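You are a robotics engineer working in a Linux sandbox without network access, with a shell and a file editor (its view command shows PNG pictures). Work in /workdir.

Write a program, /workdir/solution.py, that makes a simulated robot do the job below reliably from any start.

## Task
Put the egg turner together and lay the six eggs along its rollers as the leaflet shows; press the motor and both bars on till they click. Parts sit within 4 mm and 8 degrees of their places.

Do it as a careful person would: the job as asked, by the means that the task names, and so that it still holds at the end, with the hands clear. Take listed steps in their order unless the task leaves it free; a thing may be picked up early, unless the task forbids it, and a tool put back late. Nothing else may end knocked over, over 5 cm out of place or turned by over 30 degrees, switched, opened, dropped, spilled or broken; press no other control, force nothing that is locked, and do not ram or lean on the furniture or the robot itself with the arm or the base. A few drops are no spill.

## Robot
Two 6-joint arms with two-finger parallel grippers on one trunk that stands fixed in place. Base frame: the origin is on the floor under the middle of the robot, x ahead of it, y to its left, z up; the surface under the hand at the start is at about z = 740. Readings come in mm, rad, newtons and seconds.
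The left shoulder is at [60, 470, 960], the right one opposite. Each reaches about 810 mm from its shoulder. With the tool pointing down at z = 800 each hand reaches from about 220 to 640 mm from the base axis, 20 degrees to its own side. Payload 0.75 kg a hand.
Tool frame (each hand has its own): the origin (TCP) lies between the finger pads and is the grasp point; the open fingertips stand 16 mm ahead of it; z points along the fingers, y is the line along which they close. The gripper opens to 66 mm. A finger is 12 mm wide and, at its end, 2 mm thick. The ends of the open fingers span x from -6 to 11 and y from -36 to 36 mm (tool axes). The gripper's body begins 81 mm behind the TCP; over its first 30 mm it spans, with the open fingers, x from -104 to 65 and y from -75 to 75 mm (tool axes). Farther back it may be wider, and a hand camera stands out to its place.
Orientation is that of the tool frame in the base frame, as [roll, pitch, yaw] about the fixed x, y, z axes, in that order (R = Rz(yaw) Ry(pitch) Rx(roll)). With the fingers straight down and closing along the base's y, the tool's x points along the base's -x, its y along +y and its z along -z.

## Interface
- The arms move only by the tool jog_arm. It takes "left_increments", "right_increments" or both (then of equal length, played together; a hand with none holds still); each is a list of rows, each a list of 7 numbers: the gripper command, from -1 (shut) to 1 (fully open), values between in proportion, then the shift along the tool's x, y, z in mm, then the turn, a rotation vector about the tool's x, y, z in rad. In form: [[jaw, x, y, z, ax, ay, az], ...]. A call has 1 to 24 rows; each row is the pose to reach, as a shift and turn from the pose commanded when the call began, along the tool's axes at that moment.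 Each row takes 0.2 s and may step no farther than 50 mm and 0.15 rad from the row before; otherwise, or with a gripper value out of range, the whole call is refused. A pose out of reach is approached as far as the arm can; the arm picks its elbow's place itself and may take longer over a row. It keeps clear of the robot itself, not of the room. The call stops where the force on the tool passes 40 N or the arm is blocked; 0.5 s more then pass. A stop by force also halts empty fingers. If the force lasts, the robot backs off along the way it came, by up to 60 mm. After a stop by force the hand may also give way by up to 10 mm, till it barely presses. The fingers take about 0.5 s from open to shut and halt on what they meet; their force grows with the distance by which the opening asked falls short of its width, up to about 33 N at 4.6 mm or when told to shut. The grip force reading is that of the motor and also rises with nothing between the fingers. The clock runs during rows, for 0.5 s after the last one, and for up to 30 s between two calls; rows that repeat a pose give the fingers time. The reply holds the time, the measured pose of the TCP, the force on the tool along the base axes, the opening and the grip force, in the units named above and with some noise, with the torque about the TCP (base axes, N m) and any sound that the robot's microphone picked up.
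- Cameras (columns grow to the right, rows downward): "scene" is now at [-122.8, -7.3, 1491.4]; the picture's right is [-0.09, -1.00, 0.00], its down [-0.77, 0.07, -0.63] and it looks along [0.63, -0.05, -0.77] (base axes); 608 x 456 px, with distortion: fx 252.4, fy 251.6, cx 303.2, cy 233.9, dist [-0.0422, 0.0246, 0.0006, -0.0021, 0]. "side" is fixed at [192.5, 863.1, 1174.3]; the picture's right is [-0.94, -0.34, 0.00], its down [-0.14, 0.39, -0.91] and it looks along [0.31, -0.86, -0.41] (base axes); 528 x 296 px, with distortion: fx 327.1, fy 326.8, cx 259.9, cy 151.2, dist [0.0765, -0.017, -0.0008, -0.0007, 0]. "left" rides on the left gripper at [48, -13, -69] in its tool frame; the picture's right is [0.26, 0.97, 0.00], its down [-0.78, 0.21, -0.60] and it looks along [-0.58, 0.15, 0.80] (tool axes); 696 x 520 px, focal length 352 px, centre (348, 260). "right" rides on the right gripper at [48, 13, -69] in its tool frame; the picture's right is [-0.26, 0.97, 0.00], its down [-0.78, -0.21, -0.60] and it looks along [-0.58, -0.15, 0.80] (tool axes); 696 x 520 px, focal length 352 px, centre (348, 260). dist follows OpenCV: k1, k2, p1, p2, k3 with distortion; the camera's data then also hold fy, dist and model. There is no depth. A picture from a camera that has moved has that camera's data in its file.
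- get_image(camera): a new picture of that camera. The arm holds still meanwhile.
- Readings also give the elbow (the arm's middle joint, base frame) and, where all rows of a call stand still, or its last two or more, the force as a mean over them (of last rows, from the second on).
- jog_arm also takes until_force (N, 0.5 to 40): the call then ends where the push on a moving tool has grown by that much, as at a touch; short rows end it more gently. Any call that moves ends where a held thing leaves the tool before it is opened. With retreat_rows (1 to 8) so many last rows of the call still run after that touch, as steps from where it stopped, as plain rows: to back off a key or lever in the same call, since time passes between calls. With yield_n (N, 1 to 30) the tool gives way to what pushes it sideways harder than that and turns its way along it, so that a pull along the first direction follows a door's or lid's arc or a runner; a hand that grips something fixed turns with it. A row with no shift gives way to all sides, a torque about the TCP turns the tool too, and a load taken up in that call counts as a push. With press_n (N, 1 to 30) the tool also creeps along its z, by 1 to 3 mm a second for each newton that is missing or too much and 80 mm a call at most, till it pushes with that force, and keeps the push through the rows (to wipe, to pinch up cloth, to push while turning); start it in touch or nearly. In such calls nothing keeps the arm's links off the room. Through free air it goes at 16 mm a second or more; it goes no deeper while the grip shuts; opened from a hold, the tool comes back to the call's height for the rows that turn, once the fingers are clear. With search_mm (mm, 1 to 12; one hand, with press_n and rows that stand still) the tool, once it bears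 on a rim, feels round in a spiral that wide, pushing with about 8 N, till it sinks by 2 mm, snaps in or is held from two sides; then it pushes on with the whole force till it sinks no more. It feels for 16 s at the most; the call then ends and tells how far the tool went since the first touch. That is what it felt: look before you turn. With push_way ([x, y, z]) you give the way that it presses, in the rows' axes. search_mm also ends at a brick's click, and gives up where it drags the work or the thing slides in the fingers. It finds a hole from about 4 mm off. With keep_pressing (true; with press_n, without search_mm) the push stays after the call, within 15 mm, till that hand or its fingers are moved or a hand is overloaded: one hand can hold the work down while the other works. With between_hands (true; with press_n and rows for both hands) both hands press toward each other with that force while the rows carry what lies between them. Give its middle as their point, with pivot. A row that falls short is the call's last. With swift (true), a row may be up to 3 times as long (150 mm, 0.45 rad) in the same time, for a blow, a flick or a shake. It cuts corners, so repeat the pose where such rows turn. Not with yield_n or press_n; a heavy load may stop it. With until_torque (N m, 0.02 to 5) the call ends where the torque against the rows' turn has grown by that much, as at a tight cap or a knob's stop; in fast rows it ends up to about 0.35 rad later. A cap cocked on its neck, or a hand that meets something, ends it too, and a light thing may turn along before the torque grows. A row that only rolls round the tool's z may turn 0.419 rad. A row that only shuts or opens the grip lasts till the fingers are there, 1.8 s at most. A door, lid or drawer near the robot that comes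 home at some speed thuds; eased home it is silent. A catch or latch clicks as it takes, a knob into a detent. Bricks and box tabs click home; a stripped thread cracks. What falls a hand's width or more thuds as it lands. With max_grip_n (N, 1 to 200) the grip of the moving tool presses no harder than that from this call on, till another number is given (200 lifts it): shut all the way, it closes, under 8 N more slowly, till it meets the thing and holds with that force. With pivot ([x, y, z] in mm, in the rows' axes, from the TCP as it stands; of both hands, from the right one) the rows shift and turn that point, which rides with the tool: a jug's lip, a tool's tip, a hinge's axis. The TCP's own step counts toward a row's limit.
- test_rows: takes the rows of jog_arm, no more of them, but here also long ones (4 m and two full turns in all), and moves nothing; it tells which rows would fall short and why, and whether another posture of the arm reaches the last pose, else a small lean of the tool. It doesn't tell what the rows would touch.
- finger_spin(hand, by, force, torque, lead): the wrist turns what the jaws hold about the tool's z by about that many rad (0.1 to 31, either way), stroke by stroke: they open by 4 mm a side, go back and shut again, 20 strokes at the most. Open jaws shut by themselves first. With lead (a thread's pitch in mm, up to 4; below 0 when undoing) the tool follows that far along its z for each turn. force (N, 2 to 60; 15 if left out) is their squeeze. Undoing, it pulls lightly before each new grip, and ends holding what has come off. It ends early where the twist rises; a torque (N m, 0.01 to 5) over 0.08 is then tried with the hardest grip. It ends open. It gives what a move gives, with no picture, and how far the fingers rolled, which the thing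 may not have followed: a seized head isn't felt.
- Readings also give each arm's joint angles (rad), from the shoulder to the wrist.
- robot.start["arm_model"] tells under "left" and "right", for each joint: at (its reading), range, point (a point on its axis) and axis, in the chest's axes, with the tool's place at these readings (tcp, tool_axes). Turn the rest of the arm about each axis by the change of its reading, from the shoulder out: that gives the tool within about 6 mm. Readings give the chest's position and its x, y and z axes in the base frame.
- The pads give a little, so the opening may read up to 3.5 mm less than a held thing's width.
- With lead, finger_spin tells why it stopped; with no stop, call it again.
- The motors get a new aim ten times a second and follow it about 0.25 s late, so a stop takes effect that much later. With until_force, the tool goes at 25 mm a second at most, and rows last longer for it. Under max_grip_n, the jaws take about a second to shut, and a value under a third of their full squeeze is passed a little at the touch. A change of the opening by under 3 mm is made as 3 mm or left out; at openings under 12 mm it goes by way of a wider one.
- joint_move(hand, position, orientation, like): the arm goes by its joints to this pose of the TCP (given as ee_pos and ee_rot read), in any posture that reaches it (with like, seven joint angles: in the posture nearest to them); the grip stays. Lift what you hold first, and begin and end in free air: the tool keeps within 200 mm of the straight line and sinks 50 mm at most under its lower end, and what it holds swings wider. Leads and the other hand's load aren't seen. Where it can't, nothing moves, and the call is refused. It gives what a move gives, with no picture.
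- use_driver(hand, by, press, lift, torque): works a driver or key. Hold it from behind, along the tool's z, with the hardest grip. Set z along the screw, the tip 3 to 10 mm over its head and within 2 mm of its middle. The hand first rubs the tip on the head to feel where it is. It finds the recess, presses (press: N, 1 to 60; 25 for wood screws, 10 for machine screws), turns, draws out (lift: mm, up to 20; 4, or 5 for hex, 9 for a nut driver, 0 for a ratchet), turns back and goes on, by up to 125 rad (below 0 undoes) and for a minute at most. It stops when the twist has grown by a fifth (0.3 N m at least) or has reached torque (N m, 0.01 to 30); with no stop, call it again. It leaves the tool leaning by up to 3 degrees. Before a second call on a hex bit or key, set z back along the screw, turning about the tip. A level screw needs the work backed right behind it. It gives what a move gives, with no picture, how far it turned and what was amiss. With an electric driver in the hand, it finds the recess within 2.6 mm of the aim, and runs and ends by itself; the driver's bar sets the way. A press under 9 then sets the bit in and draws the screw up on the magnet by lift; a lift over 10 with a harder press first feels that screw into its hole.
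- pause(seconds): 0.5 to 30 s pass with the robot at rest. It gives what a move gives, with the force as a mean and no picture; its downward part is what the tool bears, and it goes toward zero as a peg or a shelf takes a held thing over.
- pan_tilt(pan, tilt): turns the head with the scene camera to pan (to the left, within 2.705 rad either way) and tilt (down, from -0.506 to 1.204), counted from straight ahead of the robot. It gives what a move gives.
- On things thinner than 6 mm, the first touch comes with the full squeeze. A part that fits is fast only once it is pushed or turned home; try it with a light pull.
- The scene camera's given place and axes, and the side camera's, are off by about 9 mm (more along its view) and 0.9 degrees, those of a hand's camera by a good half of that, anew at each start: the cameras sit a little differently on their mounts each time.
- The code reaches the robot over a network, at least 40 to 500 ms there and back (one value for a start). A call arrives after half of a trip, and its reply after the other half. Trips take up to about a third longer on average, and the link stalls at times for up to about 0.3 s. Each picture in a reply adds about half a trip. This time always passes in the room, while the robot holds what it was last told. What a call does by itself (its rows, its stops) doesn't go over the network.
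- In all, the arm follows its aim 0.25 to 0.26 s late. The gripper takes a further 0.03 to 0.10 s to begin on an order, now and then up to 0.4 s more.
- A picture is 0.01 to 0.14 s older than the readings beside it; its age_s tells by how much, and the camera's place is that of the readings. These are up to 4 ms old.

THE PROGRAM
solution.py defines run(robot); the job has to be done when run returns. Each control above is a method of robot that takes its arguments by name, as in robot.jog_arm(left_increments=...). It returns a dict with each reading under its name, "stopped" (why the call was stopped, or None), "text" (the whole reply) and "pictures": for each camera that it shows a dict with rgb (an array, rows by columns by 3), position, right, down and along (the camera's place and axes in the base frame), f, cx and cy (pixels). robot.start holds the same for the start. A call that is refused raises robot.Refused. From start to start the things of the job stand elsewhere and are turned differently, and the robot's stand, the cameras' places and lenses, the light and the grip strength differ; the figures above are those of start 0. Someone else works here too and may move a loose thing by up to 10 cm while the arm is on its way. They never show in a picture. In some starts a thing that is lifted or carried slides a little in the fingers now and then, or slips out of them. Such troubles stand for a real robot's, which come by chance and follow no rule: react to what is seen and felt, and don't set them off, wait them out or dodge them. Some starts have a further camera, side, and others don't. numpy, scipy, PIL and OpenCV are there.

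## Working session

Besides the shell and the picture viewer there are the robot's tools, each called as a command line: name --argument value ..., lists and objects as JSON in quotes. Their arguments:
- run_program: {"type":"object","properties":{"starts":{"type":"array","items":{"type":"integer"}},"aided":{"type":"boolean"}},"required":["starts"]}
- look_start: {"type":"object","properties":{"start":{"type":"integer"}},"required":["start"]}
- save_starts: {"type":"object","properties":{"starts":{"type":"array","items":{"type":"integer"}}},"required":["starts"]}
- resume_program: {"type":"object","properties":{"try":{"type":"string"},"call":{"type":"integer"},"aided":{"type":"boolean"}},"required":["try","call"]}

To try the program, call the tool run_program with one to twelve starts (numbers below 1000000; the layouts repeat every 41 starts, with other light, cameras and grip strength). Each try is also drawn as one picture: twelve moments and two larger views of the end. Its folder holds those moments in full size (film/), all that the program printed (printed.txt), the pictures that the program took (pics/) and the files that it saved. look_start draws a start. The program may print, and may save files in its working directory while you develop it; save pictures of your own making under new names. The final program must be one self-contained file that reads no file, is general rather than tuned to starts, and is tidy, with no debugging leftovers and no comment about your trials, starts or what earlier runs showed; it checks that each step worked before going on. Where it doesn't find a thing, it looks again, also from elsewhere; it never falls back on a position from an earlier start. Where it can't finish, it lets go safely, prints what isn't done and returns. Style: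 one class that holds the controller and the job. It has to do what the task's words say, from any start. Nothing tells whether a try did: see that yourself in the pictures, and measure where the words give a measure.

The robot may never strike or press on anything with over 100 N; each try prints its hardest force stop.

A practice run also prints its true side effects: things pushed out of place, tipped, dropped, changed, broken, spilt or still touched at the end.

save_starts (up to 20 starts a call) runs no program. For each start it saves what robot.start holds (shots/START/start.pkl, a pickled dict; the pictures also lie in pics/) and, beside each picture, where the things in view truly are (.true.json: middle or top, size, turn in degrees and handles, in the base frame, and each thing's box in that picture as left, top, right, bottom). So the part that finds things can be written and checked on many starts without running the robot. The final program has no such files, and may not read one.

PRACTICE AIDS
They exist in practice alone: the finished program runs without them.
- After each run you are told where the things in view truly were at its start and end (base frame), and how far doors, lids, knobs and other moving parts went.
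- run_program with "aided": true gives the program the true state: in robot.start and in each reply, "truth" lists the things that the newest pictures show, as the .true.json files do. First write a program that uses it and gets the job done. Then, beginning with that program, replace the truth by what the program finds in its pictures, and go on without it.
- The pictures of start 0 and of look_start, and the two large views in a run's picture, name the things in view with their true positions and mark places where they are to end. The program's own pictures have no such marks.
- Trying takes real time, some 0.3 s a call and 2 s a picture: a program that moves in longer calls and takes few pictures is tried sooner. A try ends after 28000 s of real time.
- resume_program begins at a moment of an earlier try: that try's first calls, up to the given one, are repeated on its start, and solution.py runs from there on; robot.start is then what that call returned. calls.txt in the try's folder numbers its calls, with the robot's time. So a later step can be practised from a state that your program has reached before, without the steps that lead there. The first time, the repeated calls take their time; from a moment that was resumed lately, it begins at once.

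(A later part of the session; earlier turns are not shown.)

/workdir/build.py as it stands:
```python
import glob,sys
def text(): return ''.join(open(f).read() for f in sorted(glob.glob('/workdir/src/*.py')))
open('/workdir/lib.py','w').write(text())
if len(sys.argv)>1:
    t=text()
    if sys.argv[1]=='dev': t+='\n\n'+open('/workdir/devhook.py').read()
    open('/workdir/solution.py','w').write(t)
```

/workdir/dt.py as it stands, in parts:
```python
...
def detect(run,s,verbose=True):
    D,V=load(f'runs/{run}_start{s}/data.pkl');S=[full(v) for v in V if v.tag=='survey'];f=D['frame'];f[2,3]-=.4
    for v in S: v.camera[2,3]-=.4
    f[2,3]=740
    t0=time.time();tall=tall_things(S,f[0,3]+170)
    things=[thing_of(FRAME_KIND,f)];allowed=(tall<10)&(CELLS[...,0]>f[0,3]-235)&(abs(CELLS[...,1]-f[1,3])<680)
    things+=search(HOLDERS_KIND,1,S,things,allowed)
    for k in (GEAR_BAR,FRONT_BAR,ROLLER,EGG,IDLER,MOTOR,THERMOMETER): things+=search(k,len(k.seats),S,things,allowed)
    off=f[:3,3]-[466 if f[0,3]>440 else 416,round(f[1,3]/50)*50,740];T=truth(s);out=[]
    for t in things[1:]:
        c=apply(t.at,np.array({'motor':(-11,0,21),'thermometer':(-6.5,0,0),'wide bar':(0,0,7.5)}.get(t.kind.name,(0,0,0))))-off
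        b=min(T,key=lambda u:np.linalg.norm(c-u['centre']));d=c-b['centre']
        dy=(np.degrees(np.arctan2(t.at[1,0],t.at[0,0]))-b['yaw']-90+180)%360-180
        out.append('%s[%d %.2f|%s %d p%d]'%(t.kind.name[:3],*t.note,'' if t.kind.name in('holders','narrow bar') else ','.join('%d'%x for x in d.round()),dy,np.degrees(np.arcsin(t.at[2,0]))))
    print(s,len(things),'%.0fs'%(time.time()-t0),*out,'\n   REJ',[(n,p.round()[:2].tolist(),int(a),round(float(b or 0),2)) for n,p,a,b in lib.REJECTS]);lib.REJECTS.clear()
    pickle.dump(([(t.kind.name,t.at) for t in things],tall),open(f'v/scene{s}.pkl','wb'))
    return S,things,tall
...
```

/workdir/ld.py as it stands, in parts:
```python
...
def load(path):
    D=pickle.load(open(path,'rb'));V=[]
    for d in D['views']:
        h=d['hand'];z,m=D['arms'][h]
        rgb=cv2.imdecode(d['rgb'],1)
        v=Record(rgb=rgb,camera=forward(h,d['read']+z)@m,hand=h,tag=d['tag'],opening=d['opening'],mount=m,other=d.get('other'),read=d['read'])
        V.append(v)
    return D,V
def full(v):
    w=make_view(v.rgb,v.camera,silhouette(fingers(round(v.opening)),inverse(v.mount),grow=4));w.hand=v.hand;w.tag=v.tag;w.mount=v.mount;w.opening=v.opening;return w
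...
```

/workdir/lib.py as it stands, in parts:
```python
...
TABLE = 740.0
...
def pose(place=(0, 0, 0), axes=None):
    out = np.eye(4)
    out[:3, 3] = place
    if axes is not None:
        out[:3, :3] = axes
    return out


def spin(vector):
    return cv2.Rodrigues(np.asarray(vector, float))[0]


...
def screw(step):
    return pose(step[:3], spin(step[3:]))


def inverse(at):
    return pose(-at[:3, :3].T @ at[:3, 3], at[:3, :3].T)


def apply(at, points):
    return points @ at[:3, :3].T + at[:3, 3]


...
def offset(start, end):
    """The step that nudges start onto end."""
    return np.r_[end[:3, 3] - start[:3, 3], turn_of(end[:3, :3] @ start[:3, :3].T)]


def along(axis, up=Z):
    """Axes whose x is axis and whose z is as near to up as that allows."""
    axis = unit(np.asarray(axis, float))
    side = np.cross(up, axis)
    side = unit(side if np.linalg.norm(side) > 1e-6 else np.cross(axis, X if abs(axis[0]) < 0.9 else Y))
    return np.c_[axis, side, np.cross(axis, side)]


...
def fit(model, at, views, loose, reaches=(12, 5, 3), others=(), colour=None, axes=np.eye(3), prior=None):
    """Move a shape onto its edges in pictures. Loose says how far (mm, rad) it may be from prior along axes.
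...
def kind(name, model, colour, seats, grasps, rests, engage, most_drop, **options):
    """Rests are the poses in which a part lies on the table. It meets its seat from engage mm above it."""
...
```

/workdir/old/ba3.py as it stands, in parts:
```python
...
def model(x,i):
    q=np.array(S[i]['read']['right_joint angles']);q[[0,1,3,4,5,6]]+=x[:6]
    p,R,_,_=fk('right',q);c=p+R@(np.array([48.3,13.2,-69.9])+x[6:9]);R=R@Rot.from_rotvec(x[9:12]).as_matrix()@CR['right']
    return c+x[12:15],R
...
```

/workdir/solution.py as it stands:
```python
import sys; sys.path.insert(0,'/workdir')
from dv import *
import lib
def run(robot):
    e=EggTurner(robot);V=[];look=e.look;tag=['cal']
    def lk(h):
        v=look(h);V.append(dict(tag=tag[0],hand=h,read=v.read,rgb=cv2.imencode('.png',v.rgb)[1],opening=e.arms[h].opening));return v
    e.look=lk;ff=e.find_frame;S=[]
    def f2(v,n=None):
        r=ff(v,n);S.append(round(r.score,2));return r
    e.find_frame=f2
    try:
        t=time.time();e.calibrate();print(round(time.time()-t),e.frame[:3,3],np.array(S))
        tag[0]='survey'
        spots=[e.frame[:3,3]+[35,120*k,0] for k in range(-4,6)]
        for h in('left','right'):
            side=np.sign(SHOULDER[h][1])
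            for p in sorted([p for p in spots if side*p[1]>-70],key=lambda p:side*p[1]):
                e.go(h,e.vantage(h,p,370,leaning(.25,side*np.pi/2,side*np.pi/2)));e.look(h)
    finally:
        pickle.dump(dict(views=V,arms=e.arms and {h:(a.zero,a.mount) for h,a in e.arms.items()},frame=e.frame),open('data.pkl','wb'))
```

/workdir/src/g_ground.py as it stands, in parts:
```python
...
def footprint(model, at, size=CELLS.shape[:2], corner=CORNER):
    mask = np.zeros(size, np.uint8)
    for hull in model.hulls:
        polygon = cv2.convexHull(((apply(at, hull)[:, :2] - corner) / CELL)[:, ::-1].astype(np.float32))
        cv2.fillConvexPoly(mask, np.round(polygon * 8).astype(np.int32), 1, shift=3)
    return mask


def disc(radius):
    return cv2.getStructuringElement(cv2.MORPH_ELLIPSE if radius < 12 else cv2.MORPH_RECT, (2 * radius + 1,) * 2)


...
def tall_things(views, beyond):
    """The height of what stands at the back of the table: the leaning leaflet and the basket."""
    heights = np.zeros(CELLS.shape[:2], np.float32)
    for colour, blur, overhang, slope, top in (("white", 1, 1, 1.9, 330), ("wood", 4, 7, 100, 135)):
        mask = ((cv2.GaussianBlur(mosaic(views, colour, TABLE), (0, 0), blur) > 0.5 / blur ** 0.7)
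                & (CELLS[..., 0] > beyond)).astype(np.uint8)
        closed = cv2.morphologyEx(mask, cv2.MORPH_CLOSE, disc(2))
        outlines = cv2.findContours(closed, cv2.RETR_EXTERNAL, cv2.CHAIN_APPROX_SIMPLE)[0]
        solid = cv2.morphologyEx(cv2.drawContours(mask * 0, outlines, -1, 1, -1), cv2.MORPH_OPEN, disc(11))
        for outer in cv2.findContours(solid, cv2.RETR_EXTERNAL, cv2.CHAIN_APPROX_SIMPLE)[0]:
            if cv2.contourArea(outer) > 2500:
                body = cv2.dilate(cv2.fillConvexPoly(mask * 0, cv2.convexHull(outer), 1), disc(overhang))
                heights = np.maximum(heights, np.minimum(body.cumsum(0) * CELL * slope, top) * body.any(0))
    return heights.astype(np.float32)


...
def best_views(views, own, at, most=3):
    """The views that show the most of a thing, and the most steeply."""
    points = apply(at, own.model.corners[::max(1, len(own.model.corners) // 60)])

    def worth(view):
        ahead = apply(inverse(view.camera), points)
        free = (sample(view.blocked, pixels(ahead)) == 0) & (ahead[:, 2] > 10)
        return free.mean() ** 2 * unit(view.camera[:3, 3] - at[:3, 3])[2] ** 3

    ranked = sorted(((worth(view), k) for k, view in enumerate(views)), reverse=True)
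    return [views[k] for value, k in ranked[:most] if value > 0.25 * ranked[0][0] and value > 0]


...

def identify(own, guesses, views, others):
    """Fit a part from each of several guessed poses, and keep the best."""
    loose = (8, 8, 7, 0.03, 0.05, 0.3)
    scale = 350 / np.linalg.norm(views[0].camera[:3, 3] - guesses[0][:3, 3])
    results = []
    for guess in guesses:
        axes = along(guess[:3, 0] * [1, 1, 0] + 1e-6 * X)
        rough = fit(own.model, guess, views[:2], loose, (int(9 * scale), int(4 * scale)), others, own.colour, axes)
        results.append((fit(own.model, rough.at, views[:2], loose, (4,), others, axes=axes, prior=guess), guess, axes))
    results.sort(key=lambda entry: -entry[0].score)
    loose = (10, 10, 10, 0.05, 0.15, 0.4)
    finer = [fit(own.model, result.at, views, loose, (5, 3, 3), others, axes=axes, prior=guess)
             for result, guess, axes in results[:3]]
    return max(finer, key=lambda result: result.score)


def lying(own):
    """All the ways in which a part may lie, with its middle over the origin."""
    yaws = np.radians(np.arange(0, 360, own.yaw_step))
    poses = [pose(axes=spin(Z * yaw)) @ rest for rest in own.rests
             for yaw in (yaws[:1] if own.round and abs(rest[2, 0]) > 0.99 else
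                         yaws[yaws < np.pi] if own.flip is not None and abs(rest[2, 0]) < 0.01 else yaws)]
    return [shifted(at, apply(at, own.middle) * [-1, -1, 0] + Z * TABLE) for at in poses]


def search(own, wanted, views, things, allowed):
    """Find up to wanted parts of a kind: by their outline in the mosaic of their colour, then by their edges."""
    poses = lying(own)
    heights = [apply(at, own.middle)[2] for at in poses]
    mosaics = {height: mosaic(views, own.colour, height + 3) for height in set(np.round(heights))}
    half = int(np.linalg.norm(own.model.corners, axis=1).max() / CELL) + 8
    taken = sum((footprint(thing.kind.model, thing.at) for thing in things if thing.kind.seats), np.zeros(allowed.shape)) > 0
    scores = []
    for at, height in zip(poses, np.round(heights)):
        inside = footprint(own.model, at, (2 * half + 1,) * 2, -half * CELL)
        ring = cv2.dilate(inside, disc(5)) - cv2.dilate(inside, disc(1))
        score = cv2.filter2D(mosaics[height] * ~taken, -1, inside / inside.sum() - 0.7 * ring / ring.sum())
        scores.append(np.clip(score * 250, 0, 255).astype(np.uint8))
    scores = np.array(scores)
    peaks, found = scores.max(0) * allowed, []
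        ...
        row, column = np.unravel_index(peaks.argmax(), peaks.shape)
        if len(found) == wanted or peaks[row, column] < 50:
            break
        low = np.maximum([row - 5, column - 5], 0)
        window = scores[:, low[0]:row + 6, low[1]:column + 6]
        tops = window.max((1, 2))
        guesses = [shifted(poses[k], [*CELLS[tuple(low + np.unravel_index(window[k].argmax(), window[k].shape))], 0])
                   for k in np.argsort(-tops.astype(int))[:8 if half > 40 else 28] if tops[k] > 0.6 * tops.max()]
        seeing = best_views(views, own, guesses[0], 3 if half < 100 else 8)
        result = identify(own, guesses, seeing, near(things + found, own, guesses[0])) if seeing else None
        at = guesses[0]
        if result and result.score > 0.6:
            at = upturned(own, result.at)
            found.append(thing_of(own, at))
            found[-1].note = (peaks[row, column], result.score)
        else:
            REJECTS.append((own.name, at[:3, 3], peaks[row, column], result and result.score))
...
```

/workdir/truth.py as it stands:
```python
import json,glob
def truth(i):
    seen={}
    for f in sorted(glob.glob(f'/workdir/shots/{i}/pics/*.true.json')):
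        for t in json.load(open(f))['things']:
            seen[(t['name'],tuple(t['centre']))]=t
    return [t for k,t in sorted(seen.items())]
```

```bash
cd /workdir && python - <<'E'
import sys;sys.path.insert(0,'/workdir')
from ld import *
for s in (0,14,29):
    D,V=load(f'runs/011_start{s}/data.pkl');f=D['frame'];sc=pickle.load(open(f'v/scene{s}.pkl','rb'))[0] if s!=29 else None
    print(s,[np.degrees(z) for z,m in D['arms'].values()])
    for v in V:
        w=full(v);r=fit(FRAME,f,[w],(10,10,10,.05,.05,.05),(8,4,3))
        if r.count>200 and r.score>.6: print(v.tag,v.hand,v.camera[:3,3].round(),round(r.score,2),offset(f,r.at)*[1,1,1,57,57,57])
E
```

```text
0 [array([-0.54, -0.18,  0.08,  2.33, -2.46, -5.23]), array([-1.4 , -0.25,  0.01,  2.3 ,  0.04, -0.79])]
cal right [ 407. -160. 1057.] 0.88 [-0.    0.33 -0.25  0.07 -0.04  0.09]
cal right [ 414. -123. 1045.] 0.91 [ 0.06 -0.02 -0.09  0.   -0.18  0.02]
cal right [ 356.  -69. 1011.] 0.9 [-0.44 -0.1  -0.05  0.22 -0.29  0.1 ]
cal right [426. -84. 959.] 0.93 [ 0.12  0.13  0.29 -0.    0.01 -0.08]
cal right [ 435. -165.  915.] 0.83 [ 0.11 -0.14  0.53 -0.02  0.    0.09]
cal right [411. -44. 938.] 0.88 [ 0.1   0.02  0.4   0.04 -0.25  0.02]
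cal right [358. -98. 909.] 0.84 [-0.02 -0.15  0.28  0.08 -0.09  0.08]
cal left [ 412.  147. 1046.] 0.84 [-0.29  0.32 -0.12 -0.17 -0.11 -0.11]
cal left [ 405.  112. 1044.] 0.86 [ 0.52  0.12 -0.11 -0.23 -0.02 -0.14]
cal left [ 358.   66. 1010.] 0.85 [ 0.06 -0.03 -0.2  -0.25 -0.21 -0.12]
cal left [430.  79. 958.] 0.89 [ 0.33  0.07  0.57 -0.14 -0.08  0.08]
cal left [438. 159. 908.] 0.8 [-0.4  -0.17  0.1  -0.33 -0.04 -0.22]
cal left [410.  39. 940.] 0.87 [-0.14 -0.37  0.47 -0.13 -0.03 -0.04]
cal left [358.  95. 902.] 0.87 [-0.13  0.58  0.31  0.02 -0.09  0.05]
survey left [ 374.   83. 1071.] 0.89 [ 0.29  0.57 -0.11 -0.19  0.1  -0.12]
survey left [ 437.  175. 1097.] 0.85 [-0.9   0.29 -0.62 -0.14  0.08  0.03]
survey left [ 455.  275. 1105.] 0.78 [-1.75  0.41 -0.59 -0.09  0.08 -0.04]
survey left [ 485.  385. 1108.] 0.78 [-3.7   0.94 -0.54 -0.16  0.05 -0.09]
survey left [ 484.  449. 1108.] 0.78 [-4.3   1.81 -0.77  0.1   0.25 -0.03]
survey left [ 484.  569. 1108.] 0.8 [-6.23  2.15 -0.41 -0.12  0.58 -0.4 ]
survey right [ 373.  -91. 1073.] 0.93 [-0.06 -0.28 -0.39  0.16 -0.05  0.06]
survey right [ 435. -180. 1100.] 0.87 [-0.22  0.21 -0.3   0.06  0.01 -0.05]
survey right [ 456. -279. 1103.] 0.81 [-0.48  0.   -0.08  0.    0.06  0.01]
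survey right [ 483. -334. 1105.] 0.82 [0.2  0.19 0.4  0.01 0.02 0.04]
survey right [ 484. -454. 1108.] 0.8 [ 0.45 -0.69  0.17 -0.3  -0.02  0.08]
14 [array([ 0.77, -0.07,  0.29, -2.89,  0.76, -2.51]), array([-0.34, -0.2 , -0.15,  2.19,  0.53,  0.69])]
cal right [ 398. -162. 1060.] 0.93 [ 0.41  0.14 -0.09 -0.04 -0.13  0.01]
cal right [ 408. -115. 1045.] 0.91 [-0.2   0.    0.01 -0.05 -0.1   0.06]
cal right [ 349.  -66. 1012.] 0.93 [-0.01 -0.09 -0.16  0.15 -0.2   0.12]
cal right [420. -76. 959.] 0.93 [ 0.18 -0.12  0.3   0.11 -0.12 -0.04]
cal right [ 431. -159.  916.] 0.86 [ 0.22  0.11  0.81 -0.16  0.15 -0.04]
cal right [401. -41. 939.] 0.92 [ 0.56 -0.05  0.51 -0.05 -0.24 -0.02]
cal right [351. -95. 909.] 0.86 [ 0.09 -0.1   0.42  0.17 -0.12  0.09]
cal right [ 429. -102. 1001.] 0.94 [-0.17  0.05  0.25 -0.05 -0.05  0.01]
cal left [ 401.  154. 1049.] 0.86 [-0.3   0.31 -0.33 -0.24 -0.03 -0.11]
cal left [ 399.  115. 1045.] 0.86 [ 0.14  0.24 -0.06 -0.24 -0.04 -0.07]
cal left [ 353.   74. 1012.] 0.88 [ 0.37  0.12 -0.31 -0.23 -0.34 -0.11]
cal left [417.  83. 959.] 0.91 [ 0.09 -0.13  0.4  -0.11  0.09  0.03]
cal left [430. 164. 909.] 0.85 [-0.59 -0.21  0.26 -0.39  0.1  -0.19]
cal left [405.  46. 941.] 0.9 [ 0.07 -0.08  0.25 -0.07 -0.18 -0.04]
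cal left [352. 100. 903.] 0.83 [-0.18  0.13  0.4  -0.08 -0.13 -0.11]
survey left [ 364.   84. 1073.] 0.92 [ 0.86  0.61 -0.47 -0.11 -0.01 -0.07]
survey left [ 428.  177. 1098.] 0.87 [-0.57  0.05 -0.31 -0.13  0.19  0.08]
survey left [ 448.  276. 1105.] 0.82 [-1.62 -1.14 -1.97 -0.49  0.23 -0.04]
survey left [ 476.  329. 1107.] 0.83 [-2.77 -0.18  0.08 -0.31  0.23  0.08]
survey left [ 476.  449. 1107.] 0.84 [-3.97  0.43  0.31 -0.13  0.36  0.02]
survey left [ 476.  570. 1108.] 0.83 [-5.38 -0.23  2.34 -1.02  0.82 -0.05]
survey right [ 368.  -82. 1075.] 0.95 [ 0.2   0.12 -0.06  0.13 -0.03  0.1 ]
survey right [ 432. -174. 1098.] 0.89 [ 0.91  0.88 -0.21 -0.02 -0.18 -0.05]
survey right [ 452. -273. 1105.] 0.83 [ 2.33  1.19  0.24  0.01 -0.2   0.06]
survey right [ 479. -327. 1107.] 0.85 [ 3.42  0.84  0.65 -0.02 -0.27  0.09]
survey right [ 480. -447. 1108.] 0.87 [ 4.67  1.27  1.17  0.11 -0.2   0.06]
29 [array([-0.31, -0.  , -0.17,  0.02,  0.9 , -4.67]), array([ 0.51, -0.  ,  0.02, -0.67, -1.12,  2.07])]
cal right [ 400. -151. 1056.] 0.9 [-0.09 -0.16 -0.26  0.21  0.05  0.14]
cal right [ 394. -109. 1043.] 0.92 [ 0.08 -0.33 -0.18  0.21  0.06  0.07]
cal right [ 356.  -70. 1012.] 0.93 [ 0.26 -0.07  0.09  0.28 -0.24  0.12]
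cal right [422. -79. 959.] 0.94 [ 0.04  0.2   0.45  0.04  0.23 -0.01]
cal right [ 436. -160.  913.] 0.87 [-0.27 -0.28  0.14  0.08  0.06  0.16]
cal right [407. -42. 939.] 0.94 [ 0.07  0.14  0.5   0.11 -0.2   0.08]
cal right [357. -96. 909.] 0.88 [ 0.27 -0.03  0.16  0.13 -0.04  0.1 ]
cal left [ 405.  154. 1054.] 0.89 [ 0.33  0.26 -0.29 -0.17 -0.2  -0.13]
cal left [ 413.  112. 1044.] 0.9 [ 0.17  0.36 -0.27 -0.14 -0.23 -0.09]
cal left [ 352.   71. 1011.] 0.89 [-0.1   0.09 -0.38 -0.21 -0.28 -0.17]
cal left [423.  83. 959.] 0.91 [ 0.37 -0.13  0.38 -0.23 -0.16  0.03]
cal left [434. 164. 915.] 0.83 [ 0.05 -0.18  0.7  -0.22  0.1  -0.17]
cal left [406.  45. 939.] 0.89 [ 0.   -0.05  0.05 -0.02 -0.18 -0.03]
cal left [354. 100. 908.] 0.86 [-0.12  0.23  0.28 -0.13 -0.18 -0.06]
survey left [ 369.   86. 1075.] 0.93 [ 0.29  0.21 -0.07 -0.19 -0.15 -0.1 ]
survey left [ 431.  178. 1097.] 0.88 [ 0.54 -0.42 -0.08 -0.11 -0.08  0.06]
survey left [ 452.  278. 1105.] 0.81 [ 1.1  -0.63 -0.26 -0.26 -0.07 -0.05]
survey left [ 480.  333. 1107.] 0.81 [ 0.91 -0.29  0.55 -0.17 -0.26  0.03]
survey left [ 480.  451. 1109.] 0.82 [ 1.02 -0.94  0.4  -0.02 -0.05 -0.07]
survey left [ 480.  572. 1109.] 0.82 [ 1.61 -0.83  2.36 -0.83  0.11 -0.06]
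survey right [ 370.  -83. 1073.] 0.94 [-0.06 -0.54 -0.11  0.16  0.14  0.02]
survey right [ 432. -173. 1098.] 0.9 [-0.41 -0.32 -0.85  0.18  0.14 -0.1 ]
survey right [ 454. -272. 1103.] 0.84 [-1.03 -0.42 -0.29  0.09  0.25  0.03]
survey right [ 482. -326. 1108.] 0.84 [-1.57 -0.55 -0.07  0.09  0.3   0.02]
survey right [ 483. -446. 1108.] 0.85 [-1.91 -1.38 -0.32 -0.22  0.34  0.02]
```

View /workdir/v/a.png

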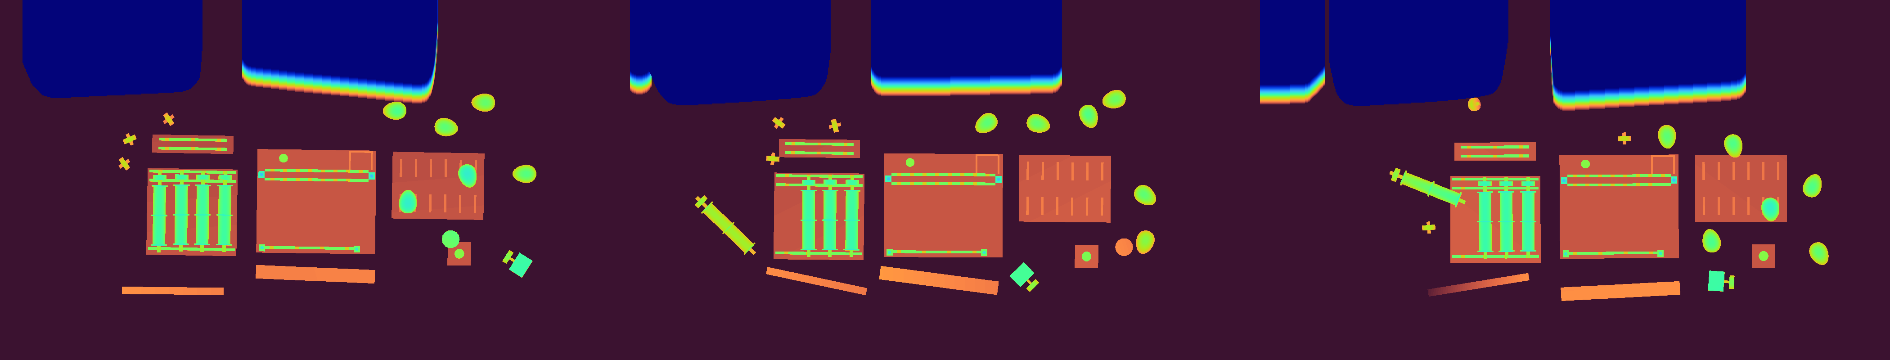

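```bash
cd /workdir && cat > ck.py <<'E'
from ld import *
import os
if not os.path.exists('v/sight.pkl'):
    A={}
    for s in (0,4,7,9,14,19,26,29):
        D,V=load(f'runs/011_start{s}/data.pkl');f=D['frame'];L=[]
        for v in V:
            w=full(v);r=fit(FRAME,f,[w],(10,10,10,.05,.05,.05),(12,8,4,3))
            if r.count>150 and r.score>.72: L.append((v.hand,v.read,inverse(v.camera)@r.at,r.information))
        A[s]=(D['arms'],f,L)
    pickle.dump(A,open('v/sight.pkl','wb'))
A=pickle.load(open('v/sight.pkl','rb'))
def fk(hand,read,p):
    q=(read+p['zero']+p['gain']*(read-[.5,.3,1.2,0,1.2,0])+p['sin']*np.sin(read)+p['cos']*np.cos(read))*MIRROR[hand]
    b=spin(np.r_[p['tilt'],0]);up=b@spin(Z*q[0])@spin(X*p['tw'][0])@spin(Y*q[1]);fo=up@spin(X*p['tw'][1]+Z*p['tw'][2])@spin(Y*q[2]);t=fo@spin(Z*q[3])@spin(Y*q[4])@spin(Z*q[5])
    return pose(SHOULDER[hand]+p['sh']+up@(UPPER_ARM+Y*p['side'][0]+Z*p['len'][0])+fo[:,2]*(FOREARM+p['len'][1])+t[:,2]*(HAND_LENGTH),t)@screw(np.r_[p['mt'],p['mr']])
PAR=dict(zero=(6,.05),gain=(6,.03),sin=(6,.03),cos=(6,.03),tilt=(2,.01),tw=(3,.01),sh=(3,8),side=(1,8),len=(2,5),mt=(3,3),mr=(3,.01))
def solve(s,free):
    arms,f,L=A[s];n=sum(PAR[k][0] for k in free);sg=np.concatenate([np.full(*PAR[k]) for k in free])
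    W=[np.linalg.cholesky(np.linalg.inv(np.linalg.inv(I)+np.diag([.2]*3+[.0007]*3)**2)).T for *_,I in L]
    def P(x):
        p={k:np.zeros(v[0]) for k,v in PAR.items()};i=0
        for k in free:p[k]=x[i:i+PAR[k][0]];i+=PAR[k][0]
        return p
    def res(x):
        F=pose((*x[-3:-1],740),spin(Z*x[-1]));ps=dict(left=P(x[:n]),right=P(x[n:2*n]))
        return np.concatenate([x[:2*n]/np.tile(sg,2),[x[-1]/.03]]+[w@offset(F,fk(h,r,ps[h])@arms[h][1]@seen) for (h,r,seen,I),w in zip(L,W)])
    r=least_squares(res,np.r_[np.zeros(2*n),f[:2,3],0],x_scale=np.r_[sg,sg,5,5,.01],max_nfev=8)
    return 2*r.cost/len(L),r.x,n
if __name__=='__main__':
  for ex in ([],['gain'],['sin','cos'],['tilt'],['tw'],['sh'],['side'],['len'],['mt'],['mr'],['gain','mr','mt']):
    R=[solve(s,['zero']+ex) for s in (0,4,7,14,26)]
    print(ex,np.array([r[0] for r in R]),np.array([r[1][-3] for r in R]),np.degrees([r[1][-1] for r in R]))
    if ex==['gain']: print(np.array([np.r_[r[1][6:12],r[1][18:24]] for r in R])*100)
E
time python ck.py
```

```text
[] [8.96 6.49 6.89 6.55 6.49] [469.59 465.88 476.55 464.06 472.02] [-0.44  0.15  0.25  0.27 -0.32]
['gain'] [4.03 3.63 4.38 5.39 4.33] [468.74 465.7  476.81 463.69 471.86] [-0.44  0.23  0.2   0.23 -0.28]
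[[ 0.45  0.74 -0.1  -0.26 -0.05  0.01  0.21  0.57  0.2   0.12  0.11  0.06]
 [ 0.27  0.36 -0.16 -0.22 -0.22  0.1  -0.03  0.52  0.35  0.14  0.16  0.04]
 [-0.22  0.03  0.43  0.18  0.39  0.08  0.05  0.15  0.17 -0.35  0.24  0.02]
 [ 0.27  0.24  0.01 -0.11 -0.08  0.04  0.03  0.26  0.53  0.16  0.47  0.07]
 [ 0.34  0.42  0.09 -0.04 -0.06  0.09  0.02  0.09  0.45  0.3   0.36  0.04]]
['sin', 'cos'] [3.68 3.03 3.38 4.74 3.39] [469.12 465.7  476.4  463.52 471.37] [-0.46  0.19  0.19  0.21 -0.34]
['tilt'] [6.02 3.99 6.17 2.88 4.22] [470.24 466.37 476.1  463.79 470.81] [-0.54  0.12  0.29  0.18 -0.45]
['tw'] [7.09 5.08 6.43 4.33 5.81] [469.92 465.89 476.46 464.08 471.72] [-0.47  0.16  0.23  0.28 -0.32]
['sh'] [4.96 4.74 4.96 6.22 5.74] [470.2  466.08 477.32 464.24 472.45] [-0.47  0.16  0.18  0.47 -0.16]
['side'] [8.22 5.94 6.46 5.63 6.21] [469.72 465.86 476.5  464.12 472.04] [-0.39  0.19  0.22  0.33 -0.31]
['len'] [8.64 6.07 5.05 6.12 5.46] [469.22 465.89 477.97 464.62 472.98] [-0.46  0.17  0.36  0.27 -0.33]
['mt'] [6.25 4.38 5.44 5.93 5.56] [470.48 466.2  476.34 464.22 472.01] [-0.51  0.12  0.29  0.21 -0.34]
['mr'] [7.92 4.09 6.38 5.88 5.62] [470.03 466.34 476.37 464.3  471.97] [-0.47  0.17  0.29  0.22 -0.3 ]
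['gain', 'mr', 'mt'] [3.37 2.02 2.84 3.79 3.25] [468.61 465.74 476.3  463.48 471.38] [-0.49  0.22  0.23  0.19 -0.3 ]
real	0m38.554s
user	0m38.513s
sys	0m0.148s
```

```bash
cd /workdir
python - <<'E'
p='/workdir/src/g_ground.py';s=open(p).read()
s=s.replace('("wood", 4, 7, 100, 135)','("wood", 3, 0, 100, 135)').replace('("white", 1, 1, 1.9, 330)','("white", 1, 0, 1.9, 330)')
s=s.replace('''    for colour, blur, overhang, slope, top in (("white", 1, 0, 1.9, 330), ("wood", 3, 0, 100, 135)):''','''    for colour, blur, slope, top in (("white", 1, 1.9, 330), ("wood", 3, 100, 135)):''')
s=s.replace('cv2.dilate(cv2.fillConvexPoly(mask * 0, cv2.convexHull(outer), 1), disc(overhang))','cv2.fillConvexPoly(mask * 0, cv2.convexHull(outer), 1)')
s=s.replace('''    return [views[k] for value, k in ranked[:most] if value > 0.25 * ranked[0][0] and value > 0]''','''    return [views[k] for value, k in ranked if value > 0.25 * ranked[0][0] and views[k].hand == views[ranked[0][1]].hand][:most]''')
i=s.index('def identify');j=s.index('def lying')
s=s[:i]+'''def merit(own, result):
    """A fit's score, less what it loses for sinking into the table or for showing too little."""
    sunk = TABLE - 6 - apply(result.at, own.model.corners)[:, 2].min()
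    return result.score * min(1, result.count / 20) - max(sunk, 0) / 25


def identify(own, guesses, views, others):
    """Fit a part from each of several guessed poses, and keep the best."""
    loose = (8, 8, 5, 0.02, 0.04, 0.3)
    scale = min(350 / np.linalg.norm(views[0].camera[:3, 3] - guesses[0][:3, 3]), 2.5)
    results = []
    for guess in guesses:
        axes = along(guess[:3, 0] * [1, 1, 0] + 1e-6 * X)
        rough = fit(own.model, guess, views[:1], loose, (int(9 * scale), int(4 * scale)), others, own.colour, axes)
        results.append((fit(own.model, rough.at, views[:1], loose, (4, 3), others, axes=axes, prior=guess), guess, axes))
    results.sort(key=lambda entry: -merit(own, entry[0]))
    loose = (10, 10, 7, 0.03, 0.06, 0.4)
    finer = []
    for result, guess, axes in results[:4]:
        finer.append(fit(own.model, result.at, views, loose, (6, 3, 3), others, axes=axes, prior=guess))
        finer[-1].score = (merit(own, finer[-1]) + merit(own, result)) / 2
    return max(finer, key=lambda result: result.score)


'''+s[j:]
s=s.replace('''    taken = sum((footprint(thing.kind.model, thing.at) for thing in things if thing.kind.seats), np.zeros(allowed.shape)) > 0''','''    taken = sum((footprint(thing.kind.model, thing.at) for thing in things if thing.kind.seats), 1 - allowed) > 0''')
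s=s.replace("seeing = best_views(views, own, guesses[0], 3 if half < 100 else 8)","seeing = best_views(views, own, guesses[0])")
open(p,'w').write(s)
E
sed -i 's/allowed=(tall<10)/allowed=(tall==0)/; s/f\[0,3\]-235/f[0,3]-240/' dt.py; python build.py; python dt.py
```

```text
0 19 13s hol[96 0.78| 1 p0] wid[223 0.97|-1,2,1 179 p1] nar[222 0.99| 0 p0] rol[208 0.81|1,1,0 -1 p0] rol[207 0.83|1,2,0 0 p0] rol[203 0.83|2,1,1 0 p0] rol[199 0.85|0,2,1 0 p0] egg[206 0.94|-2,-3,0 -144 p-3] egg[201 1.00|-3,-4,-3 0 p0] egg[196 0.99|-3,-3,-1 0 p1] egg[177 0.96|-4,-1,1 0 p0] egg[171 0.94|-6,-1,-1 0 p0] egg[169 0.94|-3,0,0 -2 p0] idl[220 0.77|1,0,2 1 p0] idl[219 0.79|2,-2,-3 -1 p0] idl[210 0.80|1,-1,-1 -1 p0] mot[174 0.85|-6,2,1 0 p0] the[228 0.89|-6,2,0 80 p85] 
   REJ []
4 19 13s hol[137 0.86| -134 p0] wid[187 0.99|-2,0,-1 0 p0] nar[224 0.98| 0 p0] rol[217 0.90|-2,0,0 0 p0] rol[213 0.90|-2,1,1 0 p0] rol[211 0.89|-2,1,1 0 p0] rol[192 0.89|-3,2,1 0 p0] egg[208 1.00|4,0,-4 0 p0] egg[205 1.00|0,0,-1 0 p1] egg[194 1.00|1,0,-1 -1 p1] egg[184 0.94|1,0,0 0 p0] egg[157 0.94|1,0,-5 0 p0] egg[110 1.00|1,0,0 1 p0] idl[205 0.89|0,0,0 0 p0] idl[205 0.86|-1,1,-1 0 p-4] idl[190 0.86|-3,2,0 179 p0] mot[175 0.90|0,-1,0 0 p-1] the[231 0.94|0,0,0 -119 p88] 
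   REJ []
7 19 14s hol[108 0.85| -1 p0] wid[237 0.97|0,-1,1 179 p0] nar[230 1.00| 3 p0] rol[209 0.91|-1,0,1 0 p0] rol[206 0.93|0,0,1 0 p0] rol[205 0.92|0,0,1 0 p0] rol[203 0.92|-1,0,1 0 p0] egg[221 1.00|4,1,-1 1 p0] egg[213 1.00|2,2,0 0 p0] egg[193 0.97|3,0,0 -3 p1] egg[190 0.99|3,0,-1 1 p0] egg[182 1.00|4,-1,1 -173 p0] egg[176 1.00|2,-1,1 1 p0] idl[228 0.91|0,0,0 -136 p-49] idl[212 0.86|0,1,1 2 p1] idl[174 0.76|-2,-2,-2 -44 p-51] mot[203 0.91|3,0,1 0 p0] the[227 0.86|2,0,2 120 p86] 
   REJ []
9 19 14s hol[122 0.81| -1 p0] wid[236 0.97|0,0,1 0 p0] nar[216 1.00| -131 p0] rol[213 0.93|1,0,1 0 p0] rol[211 0.92|1,0,2 0 p0] rol[210 0.95|2,0,2 0 p0] rol[196 0.93|2,0,1 0 p0] egg[223 1.00|-1,-2,-1 0 p1] egg[212 1.00|-1,-2,1 -1 p2] egg[211 1.00|-2,-2,-2 0 p0] egg[203 0.98|-2,-2,0 1 p-1] egg[182 1.00|-5,0,0 0 p0] egg[177 1.00|-2,1,2 0 p0] idl[212 0.91|2,-2,1 -179 p-1] idl[194 0.84|1,-2,1 -109 p-46] idl[178 0.91|2,0,1 0 p0] mot[178 0.86|-3,-1,0 0 p0] the[204 0.92|-2,0,-1 165 p89] 
   REJ []
14 19 13s hol[144 0.83| 6 p0] wid[231 0.97|-1,0,2 0 p0] nar[219 1.00| 167 p0] rol[205 0.86|-2,0,1 0 p0] rol[203 0.87|-2,1,1 0 p0] rol[198 0.86|-2,0,2 0 p0] rol[191 0.86|-3,1,0 179 p0] egg[205 0.91|2,0,-2 -1 p0] egg[201 0.87|2,0,-1 -1 p1] egg[201 1.00|1,-1,1 -2 p-1] egg[198 1.00|5,0,-2 -1 p0] egg[170 0.92|3,1,-1 -3 p0] egg[153 1.00|1,1,-5 -14 p-1] idl[211 0.82|-2,-1,0 -179 p0] idl[208 0.76|-2,0,1 179 p-1] idl[203 0.83|-3,0,0 177 p-1] mot[167 0.91|0,2,-1 0 p0] the[215 0.80|2,1,3 48 p-88] 
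   REJ []
19 19 13s hol[147 0.90| -6 p0] wid[228 0.98|-1,1,-2 0 p0] nar[234 0.99| 175 p-1] rol[224 0.96|1,0,1 0 p0] rol[211 0.94|3,-1,1 0 p0] rol[210 0.91|2,0,1 0 p0] rol[208 0.91|2,0,1 0 p0] egg[218 1.00|-1,-1,0 0 p1] egg[210 0.99|-1,0,0 0 p0] egg[196 0.96|-1,0,0 1 p0] egg[172 0.99|-2,0,1 0 p0] egg[165 1.00|-1,0,0 0 p0] egg[163 0.98|-1,1,0 -33 p-3] idl[221 0.93|2,-1,1 -178 p2] idl[214 0.89|2,-1,1 179 p1] idl[159 0.98|1,0,2 0 p0] mot[158 0.90|-2,0,-3 -1 p0] the[228 0.95|-2,0,3 18 p88] 
   REJ [('motor', [666.0, 608.0], 167, 0.34)]
26 19 14s hol[145 0.85| 0 p0] wid[234 0.94|-2,1,-3 0 p0] nar[234 0.93| 7 p0] rol[217 0.90|0,2,2 0 p0] rol[209 0.91|0,1,1 0 p0] rol[206 0.92|1,1,0 0 p0] rol[202 0.92|1,0,0 0 p0] egg[222 1.00|1,-2,-3 0 p0] egg[206 1.00|-1,-1,1 -1 p1] egg[202 1.00|-1,0,1 0 p1] egg[194 0.97|0,1,1 0 p0] egg[176 1.00|-1,2,-2 0 p0] egg[165 0.90|0,0,2 1 p1] idl[215 0.90|0,-1,1 -1 p-1] idl[213 0.91|1,-1,1 179 p-2] idl[178 0.92|2,1,1 0 p0] mot[113 0.96|-14,22,-2 -179 p0] the[227 1.00|-2,1,0 -50 p87] 
   REJ [('motor', [720.0, 558.0], 156, 0.31), ('motor', [796.0, 558.0], 147, 0.34), ('motor', [442.0, -544.0], 144, 0.4)]
29 19 14s hol[142 0.84| -4 p0] wid[194 1.00|-1,-2,-1 0 p0] nar[118 0.98| 27 p0] rol[204 0.87|-1,-1,2 0 p0] rol[201 0.89|-1,0,2 0 p0] rol[201 0.91|-2,0,2 0 p0] rol[199 0.91|-2,0,2 0 p0] egg[201 1.00|0,2,-1 1 p-1] egg[201 1.00|2,0,-3 1 p1] egg[192 1.00|2,1,-2 1 p-2] egg[171 0.94|1,-1,-1 1 p-2] egg[163 0.91|2,0,-1 0 p0] egg[159 1.00|1,-2,-2 0 p0] idl[218 0.85|-2,1,1 -178 p0] idl[183 0.75|-3,1,2 0 p-1] idl[135 0.91|-4,-1,-6 0 p-1] mot[170 0.88|1,-2,1 -1 p0] the[236 0.97|-1,-2,0 -86 p88] 
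   REJ []
2 19 15s hol[128 0.87| 0 p0] wid[222 0.94|0,-1,2 -179 p-1] nar[186 1.00| 173 p0] rol[214 0.87|-4,1,2 0 p0] rol[213 0.88|-3,0,2 0 p0] rol[204 0.94|-3,0,2 0 p0] rol[204 0.89|-5,0,2 0 p0] egg[212 1.00|0,1,0 0 p1] egg[206 1.00|0,1,2 0 p1] egg[192 0.99|0,0,0 2 p-4] egg[179 1.00|0,0,0 -1 p0] egg[179 1.00|0,0,0 0 p0] egg[178 1.00|0,1,0 0 p0] idl[216 0.86|-2,0,2 -178 p-2] idl[215 0.83|-1,1,2 -178 p-3] idl[161 0.77|-4,1,2 160 p-50] mot[131 0.92|-2,1,0 0 p1] the[218 0.81|-1,1,-3 96 p84] 
   REJ [('motor', [694.0, -666.0], 156, 0.35), ('motor', [690.0, 664.0], 144, 0.32), ('motor', [492.0, -332.0], 143, 0.54), ('motor', [760.0, -666.0], 137, 0.3)]
15 19 13s hol[128 0.81| 176 p0] wid[216 0.99|-1,-2,2 0 p0] nar[211 1.00| 7 p-1] rol[213 0.88|-2,0,2 0 p0] rol[213 0.86|-4,0,1 0 p-3] rol[212 0.88|-3,0,2 0 p0] rol[210 0.85|-2,0,1 0 p0] egg[204 0.92|0,1,-1 0 p0] egg[186 0.91|-1,0,1 -32 p-1] egg[176 0.97|-1,-1,0 0 p0] egg[153 0.98|-2,0,0 3 p-1] egg[146 0.88|-2,-2,0 170 p0] egg[80 1.00|-5,-1,-1 0 p0] idl[220 0.82|0,1,0 -179 p-1] idl[207 0.82|-4,1,4 -8 p-49] idl[177 0.90|-3,-1,3 0 p1] mot[177 0.66|-1,-6,-3 0 p2] the[148 0.77|52,-12,0 -177 p38] 
   REJ []
```

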